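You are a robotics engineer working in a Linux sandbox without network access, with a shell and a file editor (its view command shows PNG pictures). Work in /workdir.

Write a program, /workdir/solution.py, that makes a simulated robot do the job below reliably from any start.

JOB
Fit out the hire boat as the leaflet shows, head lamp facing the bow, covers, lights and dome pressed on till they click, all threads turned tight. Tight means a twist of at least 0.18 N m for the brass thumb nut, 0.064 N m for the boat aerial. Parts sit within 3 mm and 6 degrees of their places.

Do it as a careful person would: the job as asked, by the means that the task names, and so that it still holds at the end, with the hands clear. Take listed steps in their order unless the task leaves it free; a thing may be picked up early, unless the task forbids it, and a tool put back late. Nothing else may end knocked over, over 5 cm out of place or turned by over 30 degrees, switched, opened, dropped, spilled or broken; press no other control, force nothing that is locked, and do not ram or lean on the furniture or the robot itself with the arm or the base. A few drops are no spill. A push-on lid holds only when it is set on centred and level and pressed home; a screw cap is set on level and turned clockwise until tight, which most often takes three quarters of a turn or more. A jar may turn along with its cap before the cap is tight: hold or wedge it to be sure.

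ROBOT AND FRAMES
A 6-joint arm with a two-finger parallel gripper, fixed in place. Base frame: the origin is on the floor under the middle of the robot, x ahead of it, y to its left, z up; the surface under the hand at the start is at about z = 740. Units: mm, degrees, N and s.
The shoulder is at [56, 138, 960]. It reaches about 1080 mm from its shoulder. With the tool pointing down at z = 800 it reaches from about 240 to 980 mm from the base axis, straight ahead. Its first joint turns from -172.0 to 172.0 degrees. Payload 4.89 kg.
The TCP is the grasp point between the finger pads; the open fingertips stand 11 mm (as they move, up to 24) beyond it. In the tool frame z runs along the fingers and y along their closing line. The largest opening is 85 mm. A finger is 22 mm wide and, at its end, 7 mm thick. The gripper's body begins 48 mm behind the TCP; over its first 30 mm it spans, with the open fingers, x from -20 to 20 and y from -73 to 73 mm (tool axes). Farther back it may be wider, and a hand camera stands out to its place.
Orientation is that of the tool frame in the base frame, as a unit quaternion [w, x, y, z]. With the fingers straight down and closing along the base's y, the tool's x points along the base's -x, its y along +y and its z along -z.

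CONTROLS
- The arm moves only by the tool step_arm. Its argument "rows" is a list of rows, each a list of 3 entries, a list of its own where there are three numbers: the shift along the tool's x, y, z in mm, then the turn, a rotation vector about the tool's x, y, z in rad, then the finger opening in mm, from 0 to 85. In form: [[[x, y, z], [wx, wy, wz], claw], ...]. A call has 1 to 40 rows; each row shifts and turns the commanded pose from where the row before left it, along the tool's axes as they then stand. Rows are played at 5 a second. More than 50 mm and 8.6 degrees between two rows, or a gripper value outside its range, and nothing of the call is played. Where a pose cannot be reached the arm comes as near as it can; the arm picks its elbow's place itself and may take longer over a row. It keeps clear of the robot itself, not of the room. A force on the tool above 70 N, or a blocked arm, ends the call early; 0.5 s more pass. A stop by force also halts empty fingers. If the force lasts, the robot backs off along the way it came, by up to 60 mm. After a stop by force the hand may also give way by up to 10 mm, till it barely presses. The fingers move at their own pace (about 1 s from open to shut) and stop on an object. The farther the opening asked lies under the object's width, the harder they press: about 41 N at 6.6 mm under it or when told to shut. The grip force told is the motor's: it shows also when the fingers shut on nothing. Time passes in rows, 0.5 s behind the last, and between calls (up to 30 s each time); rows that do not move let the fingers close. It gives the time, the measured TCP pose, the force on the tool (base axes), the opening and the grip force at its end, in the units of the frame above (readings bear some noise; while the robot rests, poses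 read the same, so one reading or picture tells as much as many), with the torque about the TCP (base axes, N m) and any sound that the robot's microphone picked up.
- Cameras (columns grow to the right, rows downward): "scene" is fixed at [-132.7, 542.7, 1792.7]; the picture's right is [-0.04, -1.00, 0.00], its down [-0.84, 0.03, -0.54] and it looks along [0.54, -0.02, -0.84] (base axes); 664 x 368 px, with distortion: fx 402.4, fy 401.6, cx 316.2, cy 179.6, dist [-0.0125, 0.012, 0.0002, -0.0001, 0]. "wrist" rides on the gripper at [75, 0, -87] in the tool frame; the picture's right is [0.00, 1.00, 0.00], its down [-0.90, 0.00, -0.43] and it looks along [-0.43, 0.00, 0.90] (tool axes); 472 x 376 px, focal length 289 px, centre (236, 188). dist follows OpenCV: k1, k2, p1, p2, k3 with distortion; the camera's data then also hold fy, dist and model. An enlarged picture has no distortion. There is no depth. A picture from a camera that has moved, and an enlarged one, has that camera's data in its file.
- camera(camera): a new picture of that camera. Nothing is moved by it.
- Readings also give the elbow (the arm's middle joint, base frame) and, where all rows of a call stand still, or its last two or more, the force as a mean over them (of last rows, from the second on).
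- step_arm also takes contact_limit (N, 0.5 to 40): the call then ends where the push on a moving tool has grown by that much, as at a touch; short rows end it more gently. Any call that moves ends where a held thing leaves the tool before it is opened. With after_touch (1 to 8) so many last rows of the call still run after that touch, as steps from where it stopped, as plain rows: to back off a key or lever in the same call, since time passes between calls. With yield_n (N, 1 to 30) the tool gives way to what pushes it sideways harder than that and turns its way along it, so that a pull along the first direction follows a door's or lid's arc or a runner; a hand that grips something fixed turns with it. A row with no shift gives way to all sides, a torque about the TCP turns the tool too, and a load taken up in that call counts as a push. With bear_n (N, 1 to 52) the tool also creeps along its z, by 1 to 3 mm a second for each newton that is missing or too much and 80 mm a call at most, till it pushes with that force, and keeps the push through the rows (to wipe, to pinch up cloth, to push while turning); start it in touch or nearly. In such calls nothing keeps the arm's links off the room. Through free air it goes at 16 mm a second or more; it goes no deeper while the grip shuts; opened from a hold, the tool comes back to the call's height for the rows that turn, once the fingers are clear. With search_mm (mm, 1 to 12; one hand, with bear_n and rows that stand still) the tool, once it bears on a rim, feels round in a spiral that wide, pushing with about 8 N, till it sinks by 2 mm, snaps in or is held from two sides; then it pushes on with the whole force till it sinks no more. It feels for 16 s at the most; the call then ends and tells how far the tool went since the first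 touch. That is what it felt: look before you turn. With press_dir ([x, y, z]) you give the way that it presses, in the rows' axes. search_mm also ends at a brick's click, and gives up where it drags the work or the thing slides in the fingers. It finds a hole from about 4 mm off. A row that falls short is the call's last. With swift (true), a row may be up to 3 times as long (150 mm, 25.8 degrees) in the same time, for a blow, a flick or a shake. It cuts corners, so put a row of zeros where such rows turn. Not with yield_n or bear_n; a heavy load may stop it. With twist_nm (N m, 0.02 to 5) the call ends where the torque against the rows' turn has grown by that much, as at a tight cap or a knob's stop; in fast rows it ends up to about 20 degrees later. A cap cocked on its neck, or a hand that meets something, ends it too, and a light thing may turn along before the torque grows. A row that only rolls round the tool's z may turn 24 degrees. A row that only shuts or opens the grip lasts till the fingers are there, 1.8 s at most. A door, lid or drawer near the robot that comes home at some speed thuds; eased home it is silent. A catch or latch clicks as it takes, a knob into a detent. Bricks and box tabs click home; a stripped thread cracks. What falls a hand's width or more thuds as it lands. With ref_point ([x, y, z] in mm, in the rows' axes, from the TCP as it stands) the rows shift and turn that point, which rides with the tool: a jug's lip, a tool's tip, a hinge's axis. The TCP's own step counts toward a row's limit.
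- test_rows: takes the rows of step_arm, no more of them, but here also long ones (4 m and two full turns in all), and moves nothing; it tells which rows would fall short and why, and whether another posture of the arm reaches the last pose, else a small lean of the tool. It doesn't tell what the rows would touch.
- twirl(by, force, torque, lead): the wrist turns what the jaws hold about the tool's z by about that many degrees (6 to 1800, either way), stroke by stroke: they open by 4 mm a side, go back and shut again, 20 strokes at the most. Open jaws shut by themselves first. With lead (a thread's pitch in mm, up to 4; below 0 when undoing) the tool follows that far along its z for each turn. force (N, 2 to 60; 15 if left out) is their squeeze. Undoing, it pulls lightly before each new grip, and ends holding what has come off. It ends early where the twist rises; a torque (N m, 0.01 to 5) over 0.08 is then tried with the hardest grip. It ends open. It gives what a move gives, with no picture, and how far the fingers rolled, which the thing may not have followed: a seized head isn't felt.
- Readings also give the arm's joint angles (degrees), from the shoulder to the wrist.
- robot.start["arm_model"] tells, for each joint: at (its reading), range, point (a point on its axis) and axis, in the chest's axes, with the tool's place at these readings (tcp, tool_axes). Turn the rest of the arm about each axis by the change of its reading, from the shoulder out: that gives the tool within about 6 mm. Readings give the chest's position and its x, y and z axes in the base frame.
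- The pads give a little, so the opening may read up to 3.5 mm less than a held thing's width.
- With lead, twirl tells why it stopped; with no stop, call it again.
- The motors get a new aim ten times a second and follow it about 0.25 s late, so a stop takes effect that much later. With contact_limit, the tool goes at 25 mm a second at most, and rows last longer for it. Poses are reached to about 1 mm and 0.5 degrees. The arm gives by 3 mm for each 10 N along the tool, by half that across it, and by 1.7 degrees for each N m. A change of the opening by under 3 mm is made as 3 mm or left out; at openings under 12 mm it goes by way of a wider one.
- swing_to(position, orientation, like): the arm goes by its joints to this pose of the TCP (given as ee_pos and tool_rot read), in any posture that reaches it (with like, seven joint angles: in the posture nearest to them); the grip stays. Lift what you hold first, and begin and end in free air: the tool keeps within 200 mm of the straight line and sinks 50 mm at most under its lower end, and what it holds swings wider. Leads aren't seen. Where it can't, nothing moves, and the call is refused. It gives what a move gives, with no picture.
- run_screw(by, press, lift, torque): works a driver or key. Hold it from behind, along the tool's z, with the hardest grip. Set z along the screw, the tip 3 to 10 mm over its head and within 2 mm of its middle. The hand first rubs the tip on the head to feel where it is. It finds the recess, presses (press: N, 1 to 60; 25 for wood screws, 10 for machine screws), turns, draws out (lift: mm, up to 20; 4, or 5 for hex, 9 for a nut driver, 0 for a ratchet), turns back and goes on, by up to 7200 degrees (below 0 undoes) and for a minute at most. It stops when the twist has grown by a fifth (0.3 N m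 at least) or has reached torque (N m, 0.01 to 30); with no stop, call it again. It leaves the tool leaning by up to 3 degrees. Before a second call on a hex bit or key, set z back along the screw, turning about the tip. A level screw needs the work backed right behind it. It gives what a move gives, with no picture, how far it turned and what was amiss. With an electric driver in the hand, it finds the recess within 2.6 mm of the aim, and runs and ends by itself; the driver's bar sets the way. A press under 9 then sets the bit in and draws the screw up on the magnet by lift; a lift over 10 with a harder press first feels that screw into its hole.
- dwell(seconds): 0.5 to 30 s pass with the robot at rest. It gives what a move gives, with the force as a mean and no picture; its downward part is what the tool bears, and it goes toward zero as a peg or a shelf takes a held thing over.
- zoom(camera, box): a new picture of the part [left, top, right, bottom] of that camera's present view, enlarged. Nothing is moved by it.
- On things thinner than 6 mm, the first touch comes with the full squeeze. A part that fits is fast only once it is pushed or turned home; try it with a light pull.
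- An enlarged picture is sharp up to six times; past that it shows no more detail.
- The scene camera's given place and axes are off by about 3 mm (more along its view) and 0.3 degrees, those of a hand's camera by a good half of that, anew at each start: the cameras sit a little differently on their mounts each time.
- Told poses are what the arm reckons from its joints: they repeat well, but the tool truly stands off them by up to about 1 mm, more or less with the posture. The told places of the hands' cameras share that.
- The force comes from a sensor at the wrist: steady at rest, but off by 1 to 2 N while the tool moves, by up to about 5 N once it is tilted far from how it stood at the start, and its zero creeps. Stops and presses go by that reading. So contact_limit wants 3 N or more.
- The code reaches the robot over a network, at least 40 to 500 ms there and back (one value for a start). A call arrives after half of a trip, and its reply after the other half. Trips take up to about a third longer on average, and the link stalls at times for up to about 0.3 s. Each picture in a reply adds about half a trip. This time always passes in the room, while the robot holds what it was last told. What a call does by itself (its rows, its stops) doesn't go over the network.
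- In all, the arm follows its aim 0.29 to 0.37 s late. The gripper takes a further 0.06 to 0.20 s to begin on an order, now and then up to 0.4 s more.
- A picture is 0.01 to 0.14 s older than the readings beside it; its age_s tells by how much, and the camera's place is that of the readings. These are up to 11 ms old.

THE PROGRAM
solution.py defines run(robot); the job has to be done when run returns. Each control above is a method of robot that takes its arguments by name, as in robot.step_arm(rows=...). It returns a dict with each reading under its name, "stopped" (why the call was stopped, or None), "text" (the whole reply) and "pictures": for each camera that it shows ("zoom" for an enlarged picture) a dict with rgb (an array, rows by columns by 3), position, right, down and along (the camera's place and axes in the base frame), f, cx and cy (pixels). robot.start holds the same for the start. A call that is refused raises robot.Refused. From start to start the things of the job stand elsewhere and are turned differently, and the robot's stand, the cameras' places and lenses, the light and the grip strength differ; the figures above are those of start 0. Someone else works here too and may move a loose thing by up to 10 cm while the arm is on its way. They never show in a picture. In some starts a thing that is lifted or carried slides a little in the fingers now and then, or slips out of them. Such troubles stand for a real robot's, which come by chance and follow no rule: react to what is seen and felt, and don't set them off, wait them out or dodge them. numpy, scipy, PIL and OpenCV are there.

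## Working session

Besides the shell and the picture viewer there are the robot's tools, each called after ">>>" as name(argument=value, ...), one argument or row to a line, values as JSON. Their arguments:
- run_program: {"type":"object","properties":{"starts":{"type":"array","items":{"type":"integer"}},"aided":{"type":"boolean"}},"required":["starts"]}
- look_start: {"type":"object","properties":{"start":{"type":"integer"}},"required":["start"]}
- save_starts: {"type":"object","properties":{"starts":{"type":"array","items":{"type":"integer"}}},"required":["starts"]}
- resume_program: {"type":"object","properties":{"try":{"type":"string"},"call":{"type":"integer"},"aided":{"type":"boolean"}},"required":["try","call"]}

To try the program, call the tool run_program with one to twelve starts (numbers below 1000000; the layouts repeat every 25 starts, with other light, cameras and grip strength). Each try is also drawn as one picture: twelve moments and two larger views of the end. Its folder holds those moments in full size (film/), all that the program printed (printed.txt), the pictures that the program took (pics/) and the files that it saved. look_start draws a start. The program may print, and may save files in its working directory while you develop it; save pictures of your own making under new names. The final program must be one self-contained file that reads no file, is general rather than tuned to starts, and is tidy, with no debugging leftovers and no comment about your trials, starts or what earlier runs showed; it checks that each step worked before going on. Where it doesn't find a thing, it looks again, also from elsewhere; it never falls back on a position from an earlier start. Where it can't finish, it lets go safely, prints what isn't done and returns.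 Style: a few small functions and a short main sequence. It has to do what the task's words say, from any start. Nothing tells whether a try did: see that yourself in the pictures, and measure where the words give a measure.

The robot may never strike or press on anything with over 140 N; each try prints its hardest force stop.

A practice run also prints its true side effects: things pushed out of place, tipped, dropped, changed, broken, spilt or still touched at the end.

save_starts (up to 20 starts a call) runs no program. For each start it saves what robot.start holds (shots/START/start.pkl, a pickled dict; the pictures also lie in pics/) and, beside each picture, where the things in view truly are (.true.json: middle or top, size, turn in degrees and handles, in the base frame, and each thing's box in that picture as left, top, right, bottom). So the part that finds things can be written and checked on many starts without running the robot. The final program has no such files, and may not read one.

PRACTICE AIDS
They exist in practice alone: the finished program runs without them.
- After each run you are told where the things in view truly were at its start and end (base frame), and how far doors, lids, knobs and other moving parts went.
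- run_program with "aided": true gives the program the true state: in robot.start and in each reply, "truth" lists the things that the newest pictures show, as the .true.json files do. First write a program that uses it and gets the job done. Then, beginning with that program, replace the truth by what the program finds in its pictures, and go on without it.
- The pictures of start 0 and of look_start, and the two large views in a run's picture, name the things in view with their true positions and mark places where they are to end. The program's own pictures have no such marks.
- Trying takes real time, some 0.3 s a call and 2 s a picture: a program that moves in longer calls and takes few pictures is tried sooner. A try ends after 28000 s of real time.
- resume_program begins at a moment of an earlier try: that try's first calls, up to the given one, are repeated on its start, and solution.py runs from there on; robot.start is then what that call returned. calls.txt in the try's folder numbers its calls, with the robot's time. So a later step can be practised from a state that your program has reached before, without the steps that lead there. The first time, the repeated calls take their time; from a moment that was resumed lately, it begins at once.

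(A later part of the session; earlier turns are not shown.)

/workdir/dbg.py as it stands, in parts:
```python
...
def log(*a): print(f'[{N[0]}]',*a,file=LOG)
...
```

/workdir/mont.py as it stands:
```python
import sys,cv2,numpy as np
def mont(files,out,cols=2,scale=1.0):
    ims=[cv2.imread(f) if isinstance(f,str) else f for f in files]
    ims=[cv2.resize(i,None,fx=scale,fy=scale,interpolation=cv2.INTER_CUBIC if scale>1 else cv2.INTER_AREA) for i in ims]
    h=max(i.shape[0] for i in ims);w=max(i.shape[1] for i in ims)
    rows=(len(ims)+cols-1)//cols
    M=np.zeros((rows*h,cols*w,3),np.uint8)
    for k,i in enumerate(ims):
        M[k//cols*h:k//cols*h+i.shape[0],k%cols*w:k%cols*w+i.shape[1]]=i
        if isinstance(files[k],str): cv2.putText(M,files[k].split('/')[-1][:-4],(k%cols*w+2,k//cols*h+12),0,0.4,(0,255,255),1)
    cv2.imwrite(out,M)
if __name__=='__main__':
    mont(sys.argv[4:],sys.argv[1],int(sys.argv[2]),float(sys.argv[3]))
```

>>> run_program(
  starts=[1,2,3,4,5,6],
  aided=true,
)

```text
start 1: the program ran to its end; ended at 1676 s after 689 calls; force stops 0; side effects: hb light green is still touched; picture: runs/013_start1/film.png
truly, at the start (base frame, mm): hire boat hull middle [591.0, 383.0, 827.0], turned -43.0 degrees; boat power pack middle [773.0, 84.0, 763.0], turned 77.0 degrees; boat power pack middle [869.0, -64.0, 763.0], turned 166.0 degrees; radio receiver middle [1059.0, 233.0, 760.0], turned 101.0 degrees; speed controller middle [841.0, 168.0, 760.0], turned 150.0 degrees; drive motor middle [545.0, 638.0, 764.0], turned 161.0 degrees; drive motor middle [164.0, 690.0, 764.0], turned 28.0 degrees; bait hopper middle [374.0, 596.0, 767.0], turned -135.0 degrees; bait hopper middle [416.0, 812.0, 767.0],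 turned 148.0 degrees; boat cowl middle [373.0, 368.0, 761.0], turned -43.0 degrees; boat handle middle [551.0, 156.0, 761.0], turned -17.0 degrees; motor cover middle [111.0, 612.0, 760.0], turned -10.0 degrees; motor cover middle [216.0, 595.0, 760.0], turned 125.0 degrees; brass thumb nut middle [925.0, 240.0, 748.0], turned 123.0 degrees; brass thumb nut middle [877.0, 127.0, 748.0], turned 134.0 degrees; red side light middle [767.0, 463.0, 751.0], turned -57.0 degrees
truly, at the end (base frame, mm): hire boat hull middle [591.0, 380.0, 827.0], turned -43.0 degrees; bait hopper middle [522.0, 350.0, 827.0], turned -43.0 degrees; bait hopper middle [615.0, 451.0, 827.0], turned -42.0 degrees; boat cowl middle [573.0, 397.0, 846.0], turned -43.0 degrees; boat handle middle [569.0, 401.0, 879.0], turned -43.0 degrees; motor cover middle [414.0, 450.0, 845.0], turned -52.0 degrees; red side light middle [767.0, 463.0, 751.0], turned -57.0 degrees; green side light middle [610.0, 267.0, 871.0], turned -4.0 degrees; head lamp middle [722.0, 259.0, 840.0], turned -43.0 degrees; positioning dome middle [968.0, 50.0, 751.0], turned -52.0 degrees; leaflet middle [958.0, 496.0, 873.0], turned -39.0 degrees
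radio receiver: the fingers did not close on it
radio receiver: it lies otherwise than planned for
['stopped', 'text', 'clock', 'ee_pos', 'tool_rot', 'contact_force', 'mean force', 'torque', 'gripper_width', 'gripper_force', 'joint angles', 'elbow', 'chest position', 'chest axes', 'fingers rolled', 'strokes', 'truth', 'pictures']
green light: it doesn't go in
green light: it can't be set down as it is held
green light: it can't be set down as it is held
green light: it can't be set down as it is held
green light: it can't be set down as it is held
green light: it can't be set down as it is held
green light: it can't be set down as it is held
green light: it can't be set down as it is held
EXC

start 2: the program ran to its end; ended at 1481 s after 758 calls; force stops 0; side effects: hb light green is still touched; picture: runs/013_start2/film.png
truly, at the start (base frame, mm): hire boat hull middle [544.0, 479.0, 827.0], turned -46.0 degrees; boat power pack middle [794.0, 326.0, 763.0], turned 179.0 degrees; boat power pack middle [928.0, 82.0, 763.0], turned -79.0 degrees; radio receiver middle [679.0, 166.0, 760.0], turned 40.0 degrees; speed controller middle [848.0, 198.0, 760.0], turned 146.0 degrees; drive motor middle [662.0, 578.0, 764.0], turned -25.0 degrees; drive motor middle [136.0, 689.0, 764.0], turned 143.0 degrees; bait hopper middle [473.0, 806.0, 767.0], turned 52.0 degrees; bait hopper middle [344.0, 719.0, 767.0], turned 55.0 degrees; boat cowl middle [338.0, 409.0, 761.0], turned -59.0 degrees; boat handle middle [560.0, 182.0, 761.0], turned -55.0 degrees; motor cover middle [107.0, 757.0, 760.0], turned -28.0 degrees; motor cover middle [219.0, 805.0, 760.0], turned -71.0 degrees; brass thumb nut middle [870.0, 253.0, 748.0], turned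 -127.0 degrees; brass thumb nut middle [667.0, 43.0, 748.0], turned -52.0 degrees; red side light middle [758.0, 61.0, 751.0], turned -12.0 degrees
truly, at the end (base frame, mm): hire boat hull middle [542.0, 468.0, 827.0], turned -47.0 degrees; bait hopper middle [572.0, 538.0, 827.0], turned 133.0 degrees; bait hopper middle [472.0, 444.0, 827.0], turned -47.0 degrees; boat cowl middle [525.0, 488.0, 846.0], turned -48.0 degrees; boat handle middle [520.0, 491.0, 879.0], turned -47.0 degrees; motor cover middle [371.0, 553.0, 845.0], turned -63.0 degrees; motor cover middle [471.0, 645.0, 845.0], turned -89.0 degrees; brass thumb nut middle [579.0, 428.0, 908.0], turned 38.0 degrees; red side light middle [758.0, 61.0, 751.0], turned -12.0 degrees; green side light middle [556.0, 365.0, 876.0], turned -8.0 degrees; head lamp middle [663.0, 338.0, 840.0], turned -48.0 degrees; positioning dome middle [819.0, 138.0, 751.0], turned -92.0 degrees; leaflet middle [958.0, 478.0, 873.0], turned -45.0 degrees
['stopped', 'text', 'clock', 'ee_pos', 'tool_rot', 'contact_force', 'mean force', 'torque', 'gripper_width', 'gripper_force', 'joint angles', 'elbow', 'chest position', 'chest axes', 'fingers rolled', 'strokes', 'truth', 'pictures']
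aerial: it slipped out of the fingers
aerial: there is no way to take it
aerial: there is no way to take it
aerial: there is no way to take it
aerial: there is no way to take it
aerial: there is no way to take it
aerial: there is no way to take it
aerial: there is no way to take it
aerial: there is no way to take it
aerial: there is no way to take it
green light: the hull isn't where it was seen
green light: the hull isn't where it was seen
green light: the hull isn't where it was seen
green light: the hull isn't where it was seen
green light: the hull isn't where it was seen
green light: the hull isn't where it was seen
green light: the hull isn't where it was seen
green light: the hull isn't where it was seen
green light: the hull isn't where it was seen
EXC

start 3: the program ran to its end; ended at 2561 s after 1245 calls; force stops 0; side effects: hb light green is still touched; picture: runs/013_start3/film.png
truly, at the start (base frame, mm): hire boat hull middle [631.0, 431.0, 827.0], turned -46.0 degrees; boat power pack middle [845.0, 205.0, 763.0], turned 61.0 degrees; boat power pack middle [1119.0, 145.0, 763.0], turned -92.0 degrees; radio receiver middle [936.0, 240.0, 760.0], turned 152.0 degrees; speed controller middle [720.0, 99.0, 760.0], turned 52.0 degrees; drive motor middle [438.0, 416.0, 764.0], turned -106.0 degrees; drive motor middle [291.0, 707.0, 764.0], turned -99.0 degrees; bait hopper middle [413.0, 653.0, 767.0], turned -23.0 degrees; bait hopper middle [575.0, 844.0, 767.0], turned -3.0 degrees; boat cowl middle [399.0, 357.0, 761.0], turned -46.0 degrees; boat handle middle [611.0, 200.0, 761.0], turned 161.0 degrees; motor cover middle [500.0, 703.0, 760.0], turned 82.0 degrees; motor cover middle [310.0, 602.0, 760.0],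 turned 12.0 degrees; brass thumb nut middle [830.0, 36.0, 748.0], turned -108.0 degrees; brass thumb nut middle [888.0, 276.0, 748.0], turned -62.0 degrees; red side light middle [519.0, 336.0, 751.0], turned -12.0 degrees
truly, at the end (base frame, mm): hire boat hull middle [632.0, 399.0, 827.0], turned -40.0 degrees; boat power pack middle [798.0, 236.0, 758.0], turned 60.0 degrees; bait hopper middle [565.0, 366.0, 827.0], turned 140.0 degrees; bait hopper middle [652.0, 472.0, 827.0], turned 140.0 degrees; boat cowl middle [613.0, 416.0, 846.0], turned -40.0 degrees; boat handle middle [610.0, 417.0, 879.0], turned 140.0 degrees; red side light middle [519.0, 336.0, 751.0], turned -12.0 degrees; green side light middle [653.0, 289.0, 872.0], turned -15.0 degrees; head lamp middle [899.0, 354.0, 761.0], turned 45.0 degrees; boat aerial middle [472.0, 533.0, 903.0], turned -26.0 degrees; positioning dome middle [923.0, -61.0, 751.0], turned -94.0 degrees
power pack: it slipped out of the fingers
power pack: it slipped out of the fingers
power pack: it isn't where it was seen
power pack: it lies otherwise than planned for
power pack: it lies otherwise than planned for
power pack: it lies otherwise than planned for
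power pack: it lies otherwise than planned for
power pack: it lies otherwise than planned for
power pack: it lies otherwise than planned for
power pack: it lies otherwise than planned for
power pack: it lies otherwise than planned for
power pack: it lies otherwise than planned for
power pack: it lies otherwise than planned for
motor cover: the fingers did not close on it
motor cover: it lies otherwise than planned for
['stopped', 'text', 'clock', 'ee_pos', 'tool_rot', 'contact_force', 'mean force', 'torque', 'gripper_width', 'gripper_force', 'joint angles', 'elbow', 'chest position', 'chest axes', 'fingers rolled', 'strokes', 'truth', 'pictures']
hopper: the hull isn't where it was seen
head lamp: it lies otherwise than planned for
head lamp: it slipped out of the fingers
head lamp: it lies otherwise than planned for
head lamp: it isn't where it was seen
head lamp: it isn't where it was seen
head lamp: the fingers did not close on it
head lamp: it isn't where it was seen
head lamp: the fingers did not close on it
head lamp: it isn't where it was seen
head lamp: it lies otherwise than planned for
green light: it doesn't go in
green light: it doesn't go in
green light: it doesn't go in
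green light: it doesn't go in
green light: it doesn't go in
green light: it doesn't go in
green light: it doesn't go in
green light: it doesn't go in
green light: it can't be set down as it is held
EXC

start 4: the program ran to its end; ended at 1850 s after 937 calls; force stops 0; side effects: hb light green is still touched; picture: runs/013_start4/film.png
truly, at the start (base frame, mm): hire boat hull middle [627.0, 268.0, 827.0], turned -47.0 degrees; boat power pack middle [975.0, -108.0, 763.0], turned 139.0 degrees; boat power pack middle [880.0, 106.0, 763.0], turned 52.0 degrees; radio receiver middle [809.0, -128.0, 760.0], turned -88.0 degrees; speed controller middle [533.0, 118.0, 760.0], turned -52.0 degrees; drive motor middle [378.0, 453.0, 764.0], turned 7.0 degrees; drive motor middle [142.0, 540.0, 764.0], turned 2.0 degrees; bait hopper middle [474.0, 554.0, 767.0], turned 26.0 degrees; bait hopper middle [351.0, 661.0, 767.0], turned 141.0 degrees; boat cowl middle [399.0, 248.0, 761.0], turned 141.0 degrees; boat handle middle [645.0, 14.0, 761.0], turned -43.0 degrees; motor cover middle [190.0, 467.0, 760.0], turned 0.0 degrees; motor cover middle [309.0, 484.0, 760.0], turned 176.0 degrees; brass thumb nut middle [822.0, -17.0, 748.0], turned 97.0 degrees; brass thumb nut middle [939.0, 15.0, 748.0], turned 42.0 degrees; red side light middle [809.0, 46.0, 751.0], turned 44.0 degrees
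truly, at the end (base frame, mm): hire boat hull middle [627.0, 264.0, 827.0], turned -48.0 degrees; bait hopper middle [659.0, 333.0, 827.0], turned 132.0 degrees; bait hopper middle [557.0, 240.0, 827.0], turned -48.0 degrees; boat cowl middle [611.0, 283.0, 846.0], turned -48.0 degrees; boat handle middle [607.0, 287.0, 879.0], turned 132.0 degrees; motor cover middle [458.0, 350.0, 845.0], turned -34.0 degrees; brass thumb nut middle [664.0, 223.0, 908.0], turned 153.0 degrees; red side light middle [809.0, 46.0, 751.0], turned 44.0 degrees; green side light middle [629.0, 151.0, 874.0], turned -25.0 degrees; head lamp middle [747.0, 132.0, 840.0], turned -47.0 degrees; boat aerial middle [488.0, 418.0, 903.0], turned -69.0 degrees; positioning dome middle [878.0, -95.0, 751.0], turned -176.0 degrees; leaflet middle [1026.0, 348.0, 873.0], turned -45.0 degrees
drive motor: it slipped out of the fingers
drive motor: it lies otherwise than planned for
drive motor: it lies otherwise than planned for
drive motor: it lies otherwise than planned for
drive motor: it lies otherwise than planned for
drive motor: it lies otherwise than planned for
drive motor: it lies otherwise than planned for
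['stopped', 'text', 'clock', 'ee_pos', 'tool_rot', 'contact_force', 'mean force', 'torque', 'gripper_width', 'gripper_force', 'joint angles', 'elbow', 'chest position', 'chest axes', 'fingers rolled', 'strokes', 'truth', 'pictures']
hopper: it slipped out of the fingers
green light: it doesn't go in
green light: it doesn't go in
green light: the hull isn't where it was seen
green light: the hull isn't where it was seen
green light: the hull isn't where it was seen
green light: the hull isn't where it was seen
green light: the hull isn't where it was seen
green light: the hull isn't where it was seen
EXC

start 5: the program ran to its end; ended at 1940 s after 887 calls; force stops 0; side effects: hb light green is still touched; picture: runs/013_start5/film.png
truly, at the start (base frame, mm): hire boat hull middle [669.0, 324.0, 827.0], turned -45.0 degrees; boat power pack middle [1057.0, -17.0, 763.0], turned -162.0 degrees; boat power pack middle [868.0, -21.0, 763.0], turned -176.0 degrees; radio receiver middle [836.0, 129.0, 760.0], turned -139.0 degrees; speed controller middle [830.0, -128.0, 760.0], turned -162.0 degrees; drive motor middle [439.0, 728.0, 764.0], turned 180.0 degrees; drive motor middle [506.0, 541.0, 764.0], turned 153.0 degrees; bait hopper middle [224.0, 534.0, 767.0], turned 26.0 degrees; bait hopper middle [600.0, 674.0, 767.0], turned 33.0 degrees; boat cowl middle [477.0, 299.0, 761.0], turned -46.0 degrees; boat handle middle [638.0, 85.0, 761.0], turned -31.0 degrees; motor cover middle [419.0, 492.0, 760.0], turned -128.0 degrees; motor cover middle [338.0, 578.0, 760.0], turned -52.0 degrees; brass thumb nut middle [929.0, 291.0, 748.0], turned 107.0 degrees; brass thumb nut middle [907.0, 53.0, 748.0], turned -23.0 degrees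; red side light middle [924.0, -183.0, 751.0], turned -76.0 degrees
truly, at the end (base frame, mm): hire boat hull middle [662.0, 314.0, 827.0], turned -44.0 degrees; bait hopper middle [594.0, 285.0, 827.0], turned 137.0 degrees; bait hopper middle [688.0, 386.0, 827.0], turned 136.0 degrees; boat cowl middle [643.0, 332.0, 846.0], turned -43.0 degrees; boat handle middle [639.0, 335.0, 879.0], turned 137.0 degrees; motor cover middle [486.0, 388.0, 845.0], turned -81.0 degrees; brass thumb nut middle [702.0, 276.0, 908.0], turned 41.0 degrees; red side light middle [924.0, -183.0, 751.0], turned -76.0 degrees; green side light middle [684.0, 212.0, 875.0], turned -17.0 degrees; head lamp middle [791.0, 192.0, 840.0], turned -44.0 degrees; positioning dome middle [969.0, 84.0, 751.0], turned 11.0 degrees; leaflet middle [1054.0, 423.0, 873.0], turned -49.0 degrees
radio receiver: the fingers did not close on it
radio receiver: it lies otherwise than planned for
['stopped', 'text', 'clock', 'ee_pos', 'tool_rot', 'contact_force', 'mean force', 'torque', 'gripper_width', 'gripper_force', 'joint angles', 'elbow', 'chest position', 'chest axes', 'fingers rolled', 'strokes', 'truth', 'pictures']
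green light: it lies otherwise than planned for
green light: it doesn't go in
green light: the hull isn't where it was seen
green light: the hull isn't where it was seen
green light: the hull isn't where it was seen
green light: the hull isn't where it was seen
green light: the hull isn't where it was seen
EXC

start 6: the program ran to its end; ended at 2753 s after 1115 calls; force stops 0; side effects: hb light red is still touched; picture: runs/013_start6/film.png
truly, at the start (base frame, mm): hire boat hull middle [371.0, -443.0, 827.0], turned -137.0 degrees; boat power pack middle [275.0, -762.0, 763.0], turned -48.0 degrees; boat power pack middle [57.0, -909.0, 763.0], turned -21.0 degrees; radio receiver middle [121.0, -623.0, 760.0], turned 76.0 degrees; speed controller middle [363.0, -727.0, 760.0], turned 26.0 degrees; drive motor middle [540.0, -554.0, 764.0], turned -117.0 degrees; drive motor middle [705.0, -30.0, 764.0], turned 45.0 degrees; bait hopper middle [696.0, -157.0, 767.0], turned -126.0 degrees; bait hopper middle [847.0, -353.0, 767.0], turned 95.0 degrees; boat cowl middle [334.0, -235.0, 761.0], turned -131.0 degrees; boat handle middle [138.0, -415.0, 761.0], turned -122.0 degrees; motor cover middle [679.0, -475.0, 760.0], turned -97.0 degrees; motor cover middle [557.0, -49.0, 760.0], turned -118.0 degrees; brass thumb nut middle [66.0, -669.0, 748.0], turned -60.0 degrees; brass thumb nut middle [38.0, -616.0, 748.0], turned 110.0 degrees; red side light middle [169.0, -768.0, 751.0], turned -54.0 degrees
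truly, at the end (base frame, mm): 
motor cover: it slipped out of the fingers
motor cover: something has been moved
motor cover: it can't be found
motor cover: something has been moved
motor cover: something has been moved
motor cover: something has been moved
motor cover: something has been moved
motor cover: something has been moved
motor cover: something has been moved
motor cover: something has been moved
['stopped', 'text', 'clock', 'ee_pos', 'tool_rot', 'contact_force', 'mean force', 'torque', 'gripper_width', 'gripper_force', 'joint angles', 'elbow', 'chest position', 'chest axes', 'fingers rolled', 'strokes', 'truth', 'pictures']
green light: it slipped out of the fingers
green light: it lies otherwise than planned for
green light: it lies otherwise than planned for
green light: it lies otherwise than planned for
green light: it lies otherwise than planned for
green light: it lies otherwise than planned for
green light: it lies otherwise than planned for
green light: it lies otherwise than planned for
green light: it lies otherwise than planned for
red light: the hull isn't where it was seen
red light: it doesn't go in
red light: the hull isn't where it was seen
red light: the hull isn't where it was seen
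red light: the hull isn't where it was seen
red light: the hull isn't where it was seen
red light: the hull isn't where it was seen
red light: the hull isn't where it was seen
EXC
```

```bash
cd /workdir; for d in runs/013_start*; do echo "== $d $(grep '== step' $d/log.txt | tail -1) | $(tail -1 $d/log.txt)"; grep '!!\|GAVE\|searched\|Error\|survey' $d/log.txt | cut -c1-130 | head -24; done
```

```text
== runs/013_start1 [579] == step 16 begins after call 579 | [689] end clock 1675.4 real 2938.8907268047333
[31] survey missing []
[127]  !! pick the fingers did not close on it w [0.0, 56.4, 56.4]
[131]  !! pick it lies otherwise than planned for w [56.4, 56.4, 56.4]
[689]  !! mount it doesn't go in w [22.8, 22.8, 22.8]
[689]  !! park it can't be set down as it is held w [22.8, 22.8, 22.8]
[689]  !! park it can't be set down as it is held w [22.8, 22.8, 22.8]
[689]  !! park it can't be set down as it is held w [22.8, 22.8, 22.8]
[689]  !! park it can't be set down as it is held w [22.8, 22.8, 22.8]
[689]  !! park it can't be set down as it is held w [22.8, 22.8, 22.8]
[689]  !! park it can't be set down as it is held w [22.8, 22.8, 22.8]
[689]  !! park it can't be set down as it is held w [22.8, 22.8, 22.8]
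== runs/013_start2 [508] == step 16 begins after call 508 | [758] end clock 1480.8 real 2966.2894814014435
[31] survey missing []
[391]  !! mount it slipped out of the fingers w [7.7, 7.7, 0.0]
[397]   searched 6 calls; missing []
[397]  !! plan there is no way to take it w [0.0, 0.0, 0.0]
[397]  !! plan there is no way to take it w [0.0, 0.0, 0.0]
[397]  !! plan there is no way to take it w [0.0, 0.0, 0.0]
[397]  !! plan there is no way to take it w [0.0, 0.0, 0.0]
[397]  !! plan there is no way to take it w [0.0, 0.0, 0.0]
[397]  !! plan there is no way to take it w [0.0, 0.0, 0.0]
[397]  !! plan there is no way to take it w [0.0, 0.0, 0.0]
[397]  !! plan there is no way to take it w [0.0, 0.0, 0.0]
[397]  !! plan there is no way to take it w [0.0, 0.0, 0.0]
[397] GAVE UP too many tries
[574]  !! relocate the hull isn't where it was seen w [22.9, 22.9, 22.9]
[597]  !! relocate the hull isn't where it was seen w [22.9, 22.9, 22.9]
[620]  !! relocate the hull isn't where it was seen w [22.4, 22.4, 22.4]
[643]  !! relocate the hull isn't where it was seen w [22.4, 22.4, 22.4]
[666]  !! relocate the hull isn't where it was seen w [22.4, 22.4, 22.4]
[689]  !! relocate the hull isn't where it was seen w [22.4, 22.4, 22.4]
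[712]  !! relocate the hull isn't where it was seen w [22.4, 22.4, 22.4]
[735]  !! relocate the hull isn't where it was seen w [22.4, 22.4, 22.4]
[758]  !! relocate the hull isn't where it was seen w [22.4, 22.4, 22.4]
== runs/013_start3 [662] == step 16 begins after call 662 | [1245] end clock 2561.0 real 6415.090460538864
[31] survey missing []
[40]  !! pick it slipped out of the fingers w [56.5, 36.0, 0.0]
[43]   searched 3 calls; missing []
[55]  !! mount it slipped out of the fingers w [36.0, 36.0, 0.0]
[58]   searched 3 calls; missing []
[81]  !! confirm it isn't where it was seen w [78.5, 56.5, 56.5]
[84]   searched 3 calls; missing []
[114]  !! pick it lies otherwise than planned for w [44.3, 85.3, 85.3]
[118]  !! pick it lies otherwise than planned for w [85.3, 85.3, 85.3]
[122]  !! pick it lies otherwise than planned for w [85.3, 85.3, 85.3]
[126]  !! pick it lies otherwise than planned for w [85.3, 85.3, 85.3]
[130]  !! pick it lies otherwise than planned for w [85.3, 85.3, 85.3]
[134]  !! pick it lies otherwise than planned for w [85.3, 85.3, 85.3]
[138]  !! pick it lies otherwise than planned for w [85.3, 85.3, 85.3]
[142]  !! pick it lies otherwise than planned for w [85.3, 85.3, 85.3]
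[146]  !! pick it lies otherwise than planned for w [85.3, 85.3, 85.3]
[150]  !! pick it lies otherwise than planned for w [85.3, 85.3, 85.3]
[150] GAVE UP too many tries
[267]  !! pick the fingers did not close on it w [0.0, 66.2, 66.2]
[271]  !! pick it lies otherwise than planned for w [66.2, 66.2, 66.2]
[516]  !! relocate the hull isn't where it was seen w [2.9, 2.9, 2.9]
[591]  !! pick it lies otherwise than planned for w [14.0, 61.9, 61.9]
[603]  !! park it slipped out of the fingers w [43.9, 43.9, 0.0]
[606]   searched 3 calls; missing []
== runs/013_start4 [597] == step 16 begins after call 597 | [937] end clock 1849.1 real 3565.935074567795
[31] survey missing []
[156]  !! pick it slipped out of the fingers w [47.5, 27.5, 0.0]
[159]   searched 3 calls; missing []
[208]  !! pick it lies otherwise than planned for w [36.7, 48.8, 48.8]
[212]  !! pick it lies otherwise than planned for w [48.8, 48.8, 48.8]
[216]  !! pick it lies otherwise than planned for w [48.8, 48.8, 48.8]
[220]  !! pick it lies otherwise than planned for w [48.8, 48.8, 48.8]
[224]  !! pick it lies otherwise than planned for w [48.8, 48.8, 48.8]
[228]  !! pick it lies otherwise than planned for w [48.8, 48.8, 48.8]
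[497]  !! pick it slipped out of the fingers w [23.1, 2.9, 0.0]
[500]   searched 3 calls; missing []
[703]  !! mount it doesn't go in w [22.9, 22.9, 22.9]
[783]  !! mount it doesn't go in w [22.9, 22.9, 22.9]
[822]  !! relocate the hull isn't where it was seen w [22.9, 22.9, 22.9]
[845]  !! relocate the hull isn't where it was seen w [22.9, 22.9, 22.9]
[868]  !! relocate the hull isn't where it was seen w [22.4, 22.4, 22.4]
[891]  !! relocate the hull isn't where it was seen w [22.4, 22.4, 22.4]
[914]  !! relocate the hull isn't where it was seen w [22.4, 22.4, 22.4]
[937]  !! relocate the hull isn't where it was seen w [22.4, 22.4, 22.4]
== runs/013_start5 [611] == step 16 begins after call 611 | [887] end clock 1938.9 real 3674.3079166412354
[31] survey missing []
[125]  !! pick the fingers did not close on it w [0.0, 47.6, 47.6]
[129]  !! pick it lies otherwise than planned for w [47.6, 47.6, 47.6]
[634]  !! pick it lies otherwise than planned for w [31.2, 43.2, 43.2]
[740]  !! mount it doesn't go in w [22.4, 22.4, 22.4]
[795]  !! relocate the hull isn't where it was seen w [22.4, 22.4, 22.4]
[818]  !! relocate the hull isn't where it was seen w [22.4, 22.4, 22.4]
[841]  !! relocate the hull isn't where it was seen w [22.4, 22.4, 22.4]
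[864]  !! relocate the hull isn't where it was seen w [22.4, 22.4, 22.4]
[887]  !! relocate the hull isn't where it was seen w [22.4, 22.4, 22.4]
== runs/013_start6 [772] == step 17 begins after call 772 | [1115] end clock 2751.4 real 4931.692660331726
[31] survey missing []
[243]  !! mount it slipped out of the fingers w [45.7, 45.7, 0.0]
[273]   searched 30 calls; missing []
[276]  !! confirm something has been moved w [0.0, 65.9, 65.9]
[318]   searched 42 calls; missing ['motor cover']
[318]  !! plan it can't be found w [65.9, 65.9, 65.9]
[348]   searched 30 calls; missing []
[351]  !! confirm something has been moved w [65.9, 65.9, 65.9]
[354]   searched 3 calls; missing []
[357]  !! confirm something has been moved w [65.9, 65.9, 65.9]
[363]   searched 6 calls; missing []
[366]  !! confirm something has been moved w [65.9, 65.9, 65.9]
[396]   searched 30 calls; missing []
[399]  !! confirm something has been moved w [65.9, 65.9, 65.9]
[402]   searched 3 calls; missing []
[405]  !! confirm something has been moved w [65.9, 65.9, 65.9]
[408]   searched 3 calls; missing []
[411]  !! confirm something has been moved w [65.9, 65.9, 65.9]
[441]   searched 30 calls; missing []
[444]  !! confirm something has been moved w [65.9, 65.9, 65.9]
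[444] GAVE UP too many tries
[453]   searched 9 calls; missing []
[737]  !! park it slipped out of the fingers w [22.3, 22.3, 0.0]
[740]   searched 3 calls; missing []
```

```bash
cd /workdir && cat > lg.sh <<'P'
#!/bin/bash
# lg.sh run from to: compact log between calls
awk -v a=$2 -v b=$3 '{n=substr($1,2,length($1)-2)+0; if(n>=a&&n<=b)print}' runs/$1/log.txt | grep -v "== step" | sed -e "s/step_arm //; s/'//g; s/; the commanded pose is now the measured one//; s/| None |/|/; s/stopped in row/row/; s/ M \[[^]]*\]//; s/  */ /g; s/contact_limit/cl/; s/the tool went since the first touch/went/; s/it sank and bears again, or is held from two sides/SANK/;s/the twist at the wrist rose to the torque asked for/TWIST/; s/, force: 20//; s/, lead: 0.8//" | cut -c1-170
P
chmod +x lg.sh; ./lg.sh 013_start1 420 650
```

```text
[423] hull [-0.1 -0.8 -0.3 0. 0. -0.2] sup 0.86
[429] {cl: 5} dz=6.5 F [0.6, 0.5, 2.4] w 30.0 | row 8: CONTACT | 
[432] twirl {by: 1080, torque: 0.27} dz=5.5 F [0.1, 0.5, 1.5] w 44.9 | fingers rolled: 1050.0 / strokes: 7
[433] twirl {by: 1080, torque: 0.27} dz=4.5 F [0.2, 0.3, 1.0] w 44.9 | fingers rolled: 900.0 / strokes: 6
[434] twirl {by: 1080, torque: 0.27} dz=5.3 F [0.1, 0.7, 1.3] w 45.2 | TWIST | fingers rolled: 232.0 / strokes: 4
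[435] twirl {by: 1080, torque: 0.27} dz=5.4 F [0.3, 0.6, 0.9] w 44.6 | TWIST | fingers rolled: 0.0 / strokes: 2
[440] seated [-0.3 -0.3 0.7] like 0.87 0.89
[440] aerial at [283. 622.6 740. ] mount tilt 0 cost 0 skew 0 clock 1131.0 real 1808
[444] confirm [0.8 1.4 0. 0. 0. 0. ] like 0.78
[451] gauge* [-1.1 -0.3 2.6 -0. 0. -0. ] sup 0.86 w 7.6
[454] gauge [ 0.5 -0. -1.4 0. 0. 0. ] sup 0.72 w 7.6
[455] hull [-0.2 -0.9 0.3 0. 0. 0. ] sup 0.88
[458] gauge [ 0.3 -0. -1.1 0. 0. 0. ] sup 0.75 w 7.6
[462] gauge [-0.3 0. 0.9 -0. 0. -0. ] sup 0.71 w 7.6
[469] {cl: 5} dz=0.9 F [0.0, 0.3, 2.2] w 7.6 | row 8: CONTACT | 
[472] twirl {by: 1080, torque: 0.096} dz=-1.4 F [0.4, -0.1, 1.0] w 13.2 | fingers rolled: 1060.0 / strokes: 7
[473] twirl {by: 1080, torque: 0.096} dz=-1.5 F [-0.1, 0.1, 1.0] w 13.2 | TWIST | fingers rolled: 8.0 / strokes: 2
[478] seated [-1.2 -0.8 2.2] like 0.59 0.60
[478] hopper at [415.7 812.8 740. ] mount tilt 0 cost 0 skew 0 clock 1272.0 real 2057
[482] confirm [-0.5 0.9 0. 0. 0. -0.1] like 0.87
[489] gauge* [ 0.9 0.1 2.2 -0.2 1.7 -0. ] sup 0.83 w 2.6
[497] hull [ 0.8 -0.3 -0.3 0. -0. 0.4] sup 0.73
[503] {cl: 5} dz=24.9 F [0.7, 0.3, 2.1] w 2.6 | row 5: CONTACT | 
[504] {bear_n: 10, search_mm: 3.5} dz=-2.0 F [0.9, 0.2, 1.8] w 2.6 | row 5: SANK | went: [0.0, 0.0, -26.7]
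[505] {bear_n: 1} dz=-1.8 F [0.2, -0.1, 0.8] w 2.6 | 
[506] {cl: 5} dz=-2.0 F [0.1, 0.1, 3.0] w 2.6 | 
[511] seated [ 0.9 -0.8 2.8] like 0.44 0.81
[511] hopper at [373.8 595.7 740. ] mount tilt 0 cost 0 skew 0 clock 1331.3 real 2150
[515] confirm [-0.5 0.4 0. 0. 0. 0.3] like 0.74
[522] gauge* [ 0.3 0.1 1.1 0.9 1.6 -0. ] sup 0.84 w 2.6
[527] hull [-0.1 -0.7 -0. -0. 0. -0.3] sup 0.90
[537] {cl: 5} dz=24.9 F [0.7, 0.5, 1.9] w 2.6 | row 5: CONTACT | 
[538] {bear_n: 10, search_mm: 3.5} dz=-2.5 F [0.3, 0.2, 0.8] w 2.6 | row 5: SANK | went: [-0.7, 0.3, -26.7]
[539] {bear_n: 1} dz=-2.2 F [0.3, 0.1, 0.7] w 2.6 | 
[540] {cl: 5} dz=-2.1 F [0.1, 0.0, 0.7] w 2.6 | 
[545] seated [-0.6 0.5 1.9] like 0.58 0.80
[545] head lamp at [730.8 -11.9 740. ] mount tilt 0 cost 0 skew 0 clock 1396.5 real 2266
[549] confirm [ 0.5 -0.5 0. 0. 0. 0.6] like 0.84
[556] gauge* [-1.1 -0.2 0.3 -0. 0. 0. ] sup 0.91 w 41.9
[556] lamp [np.float32(0.05), np.float32(0.98)] lens dir 1.0
[560] hull [-0.4 0. -0.1 -0. 0. -0. ] sup 0.57
[564] hull [ 0.4 -0.1 -0.1 0. 0. 0.1] sup 0.47
[568] hull [-0.1 0.1 0.1 -0. -0. 0.2] sup 0.46
[570] {cl: 5} dz=1.6 F [0.4, 0.1, 2.2] w 41.9 | row 7: CONTACT | 
[571] {bear_n: 16} dz=1.4 F [-2.6, -1.0, 15.5] w 41.9 | 
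[572] {bear_n: 24} dz=1.3 F [-5.3, -0.8, 23.6] w 41.9 | 
[573] {bear_n: 32} dz=0.2 F [-6.3, -1.8, 31.6] w 41.9 | heard: snap
[574] {bear_n: 1} dz=0.5 F [0.1, 0.1, -1.3] w 41.9 | 
[579] seated [-0.6 -0.4 0.6] like 0.45 0.91
[579] green light at [858.1 275.6 751.4] haul tilt 90 cost 6.0 skew 0 clock 1453.1 real 2381
[583] confirm [ 0. 0.6 -0.7 2.7 0. -0. ] like 0.60
[590] gauge* [ 1.4 -0.3 -1.4 0. -0. 0. ] sup 0.88 w 22.8
[595] {cl: 3} F [0.0, 0.0, 1.7] w 22.8 | row 8: CONTACT | 
[598] green light at [858.9 289.9 751.4] right tilt 60 cost 13 skew 0 clock 1492.9 real 2433
[602] confirm [ 0. -2.6 -1.5 -0.3 0. 0. ] like 0.70
[609] gauge* [-0.5 -0.2 1.2 -0. 0. -0. ] sup 0.93 w 22.4
[614] {cl: 3} F [1.3, -0.2, 2.2] w 22.4 | row 11: CONTACT | 
[617] green light at [856.3 291.4 740. ] mount tilt 0 cost 3 skew 0 clock 1530.1 real 2476
[621] confirm [-2.2 -1. 0. 0. 0. 0. ] like 0.64
[628] gauge* [ 1.2 -0.3 -2.8 0. -0. 0. ] sup 0.93 w 22.8
[632] hull [ 0.8 0.4 0.2 -0. -0. -0.2] sup 0.58
[636] hull [ 0.3 -0.2 -0. -0. -0. -0.1] sup 0.57
[640] hull [-0.1 0.1 0. -0. -0. -0.1] sup 0.59
[644] hull [ 0.3 0.1 0. -0. -0. -0. ] sup 0.60
[646] {cl: 5} dz=12.6 F [0.6, 0.2, 1.4] w 22.8 | row 4: CONTACT | 
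[647] {bear_n: 10, search_mm: 3.5} dz=7.5 F [0.8, 0.5, 1.3] w 22.8 | row 5: SANK | went: [-0.9, -0.5, -5.2]
[648] {bear_n: 1} dz=7.9 F [0.4, 0.2, 1.3] w 22.8 | 
[649] {cl: 5} dz=7.9 F [0.6, 0.1, 1.9] w 22.8 | row 4: CONTACT | 
[650] {bear_n: 10, search_mm: 3.5} dz=7.5 F [-2.3, 1.5, 2.4] w 22.8 | row 5: SANK | went: [-0.6, -0.5, -0.4]
```

```bash
cd /workdir && ./lg.sh 013_start1 651 690 | grep -v "hull\|bear_n: 1}" | head -14; echo; ./lg.sh 013_start6 770 860 | grep -v "bear_n: 1}" | head -40; o=runs/013_start1/ov; python3 mont.py tmp/m.png 3 1 $o/0564_hull.png $o/0579_seat.png $o/0621_see.png $o/0628_hand.png $o/0643_hand.png $o/0644_hull.png
```

```text
[652] {cl: 5} dz=7.6 F [0.5, 0.7, 1.4] w 22.8 | row 4: CONTACT | 
[655] gauge [ 0.7 -0. -1. -0. 0. -0. ] sup 0.92 w 22.8
[662] {cl: 5} dz=13.8 F [0.4, 0.4, 1.5] w 22.8 | row 4: CONTACT | 
[663] {bear_n: 10, search_mm: 3.5} dz=8.9 F [2.1, -1.7, 1.8] w 22.8 | row 5: SANK | went: [-0.1, -1.1, -4.7]
[665] {cl: 5} dz=9.1 F [0.9, 0.1, 2.0] w 22.8 | row 4: CONTACT | 
[666] {bear_n: 10, search_mm: 3.5} dz=8.9 F [0.2, 0.1, 2.5] w 22.8 | row 5: SANK | went: [-0.2, -0.6, -0.2]
[668] {cl: 5} dz=9.0 F [0.5, -0.1, 1.3] w 22.8 | row 3: CONTACT | 
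[682] {cl: 5} dz=14.3 F [0.0, 0.1, 1.9] w 22.8 | row 4: CONTACT | 
[683] {bear_n: 10, search_mm: 3.5} dz=11.2 F [1.8, -1.6, 3.6] w 22.8 | row 5: SANK | went: [0.2, -0.5, -3.1]
[685] {cl: 5} dz=11.4 F [2.0, -2.6, 3.1] w 22.8 | row 5: CONTACT | 
[686] {bear_n: 10, search_mm: 3.5} dz=10.9 F [0.2, -2.1, 3.3] w 22.8 | row 5: SANK | went: [0.5, -0.9, -0.4]
[688] {cl: 5} dz=11.7 F [0.9, 0.7, 3.1] w 22.8 | row 4: CONTACT | 
[689] !! mount it doesnt go in w [22.8, 22.8, 22.8]
[689] !! park it cant be set down as it is held w [22.8, 22.8, 22.8]

[772] confirm [ 0. -0. -0. -0. 0. 0.] like 0.72
[772] !! pick it lies otherwise than planned for w [43.2, 43.2, 43.2]
[772] GAVE UP too many tries
[772] red light at [ 161.2 -755.6 751.4] haul tilt 90 cost 6.0 skew 0 clock 2071.1 real 3244
[776] confirm [ 0. -1.1 0.4 -2.6 0. 0. ] like 0.71
[783] gauge* [ 0.8 0.2 -1.1 -0. 0. 0. ] sup 0.95 w 22.7
[788] {cl: 3} F [-0.1, -0.7, 0.4] w 22.7 | row 8: CONTACT | 
[791] red light at [ 146.1 -757.4 751.4] right tilt 60 cost 13 skew 0 clock 2105.1 real 3289
[795] confirm [ 0. -1.6 1.5 0.1 0. -0. ] like 0.61
[802] gauge* [ 0.4 0.2 -0.9 0. 0. 0. ] sup 0.92 w 22.3
[805] gauge [ 0.6 0. -0.8 -0. 0. -0. ] sup 0.91 w 22.3
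[807] {cl: 3} F [1.6, -1.4, 4.3] w 22.3 | row 7: CONTACT | 
[810] red light at [ 117.7 -758.9 740. ] mount tilt 0 cost 3 skew 0 clock 2142.1 real 3329
[814] confirm [ 0.8 -0. 0. 0. 0. 0. ] like 0.77
[821] gauge* [ 1.2 0.2 -0.8 0. 0. 0. ] sup 0.91 w 22.3
[831] {cl: 5} dz=11.1 F [-0.1, 0.0, 0.4] w 22.3 | row 4: CONTACT | 
[832] {bear_n: 10, search_mm: 3.5} dz=5.9 F [-0.1, -0.2, 0.9] w 22.3 | row 5: SANK | went: [-0.5, -0.2, -3.6]
[834] {cl: 5} dz=5.9 F [0.2, -0.5, 0.7] w 22.3 | row 3: CONTACT | 
[835] {bear_n: 10, search_mm: 3.5} dz=6.0 F [0.1, 3.1, 2.4] w 22.3 | row 5: SANK | went: [-1.0, 2.3, 0.0]
[837] {cl: 5} dz=6.4 F [0.2, 2.9, 2.1] w 22.3 | row 3: CONTACT | 
[841] hull [-0.5 -1.8 0.1 0. 0. -0.3] sup 0.72
[847] {cl: 5} dz=10.6 F [-0.2, 2.1, 1.0] w 22.3 | row 4: CONTACT | 
[848] {bear_n: 10, search_mm: 3.5} dz=5.7 F [-2.8, 4.1, 1.4] w 22.3 | row 5: SANK | went: [-1.3, 1.3, -3.5]
[850] {cl: 5} dz=6.0 F [0.3, 2.7, 1.0] w 22.3 | row 3: CONTACT | 
[851] {bear_n: 10, search_mm: 3.5} dz=5.8 F [6.1, 7.9, 7.6] w 22.3 | went: [6.8, -4.8, -0.3]
[853] {cl: 5} dz=6.4 F [2.7, 4.8, 2.0] w 22.3 | row 3: CONTACT | 
[857] !! relocate the hull isnt where it was seen w [22.3, 22.3, 22.3]
```

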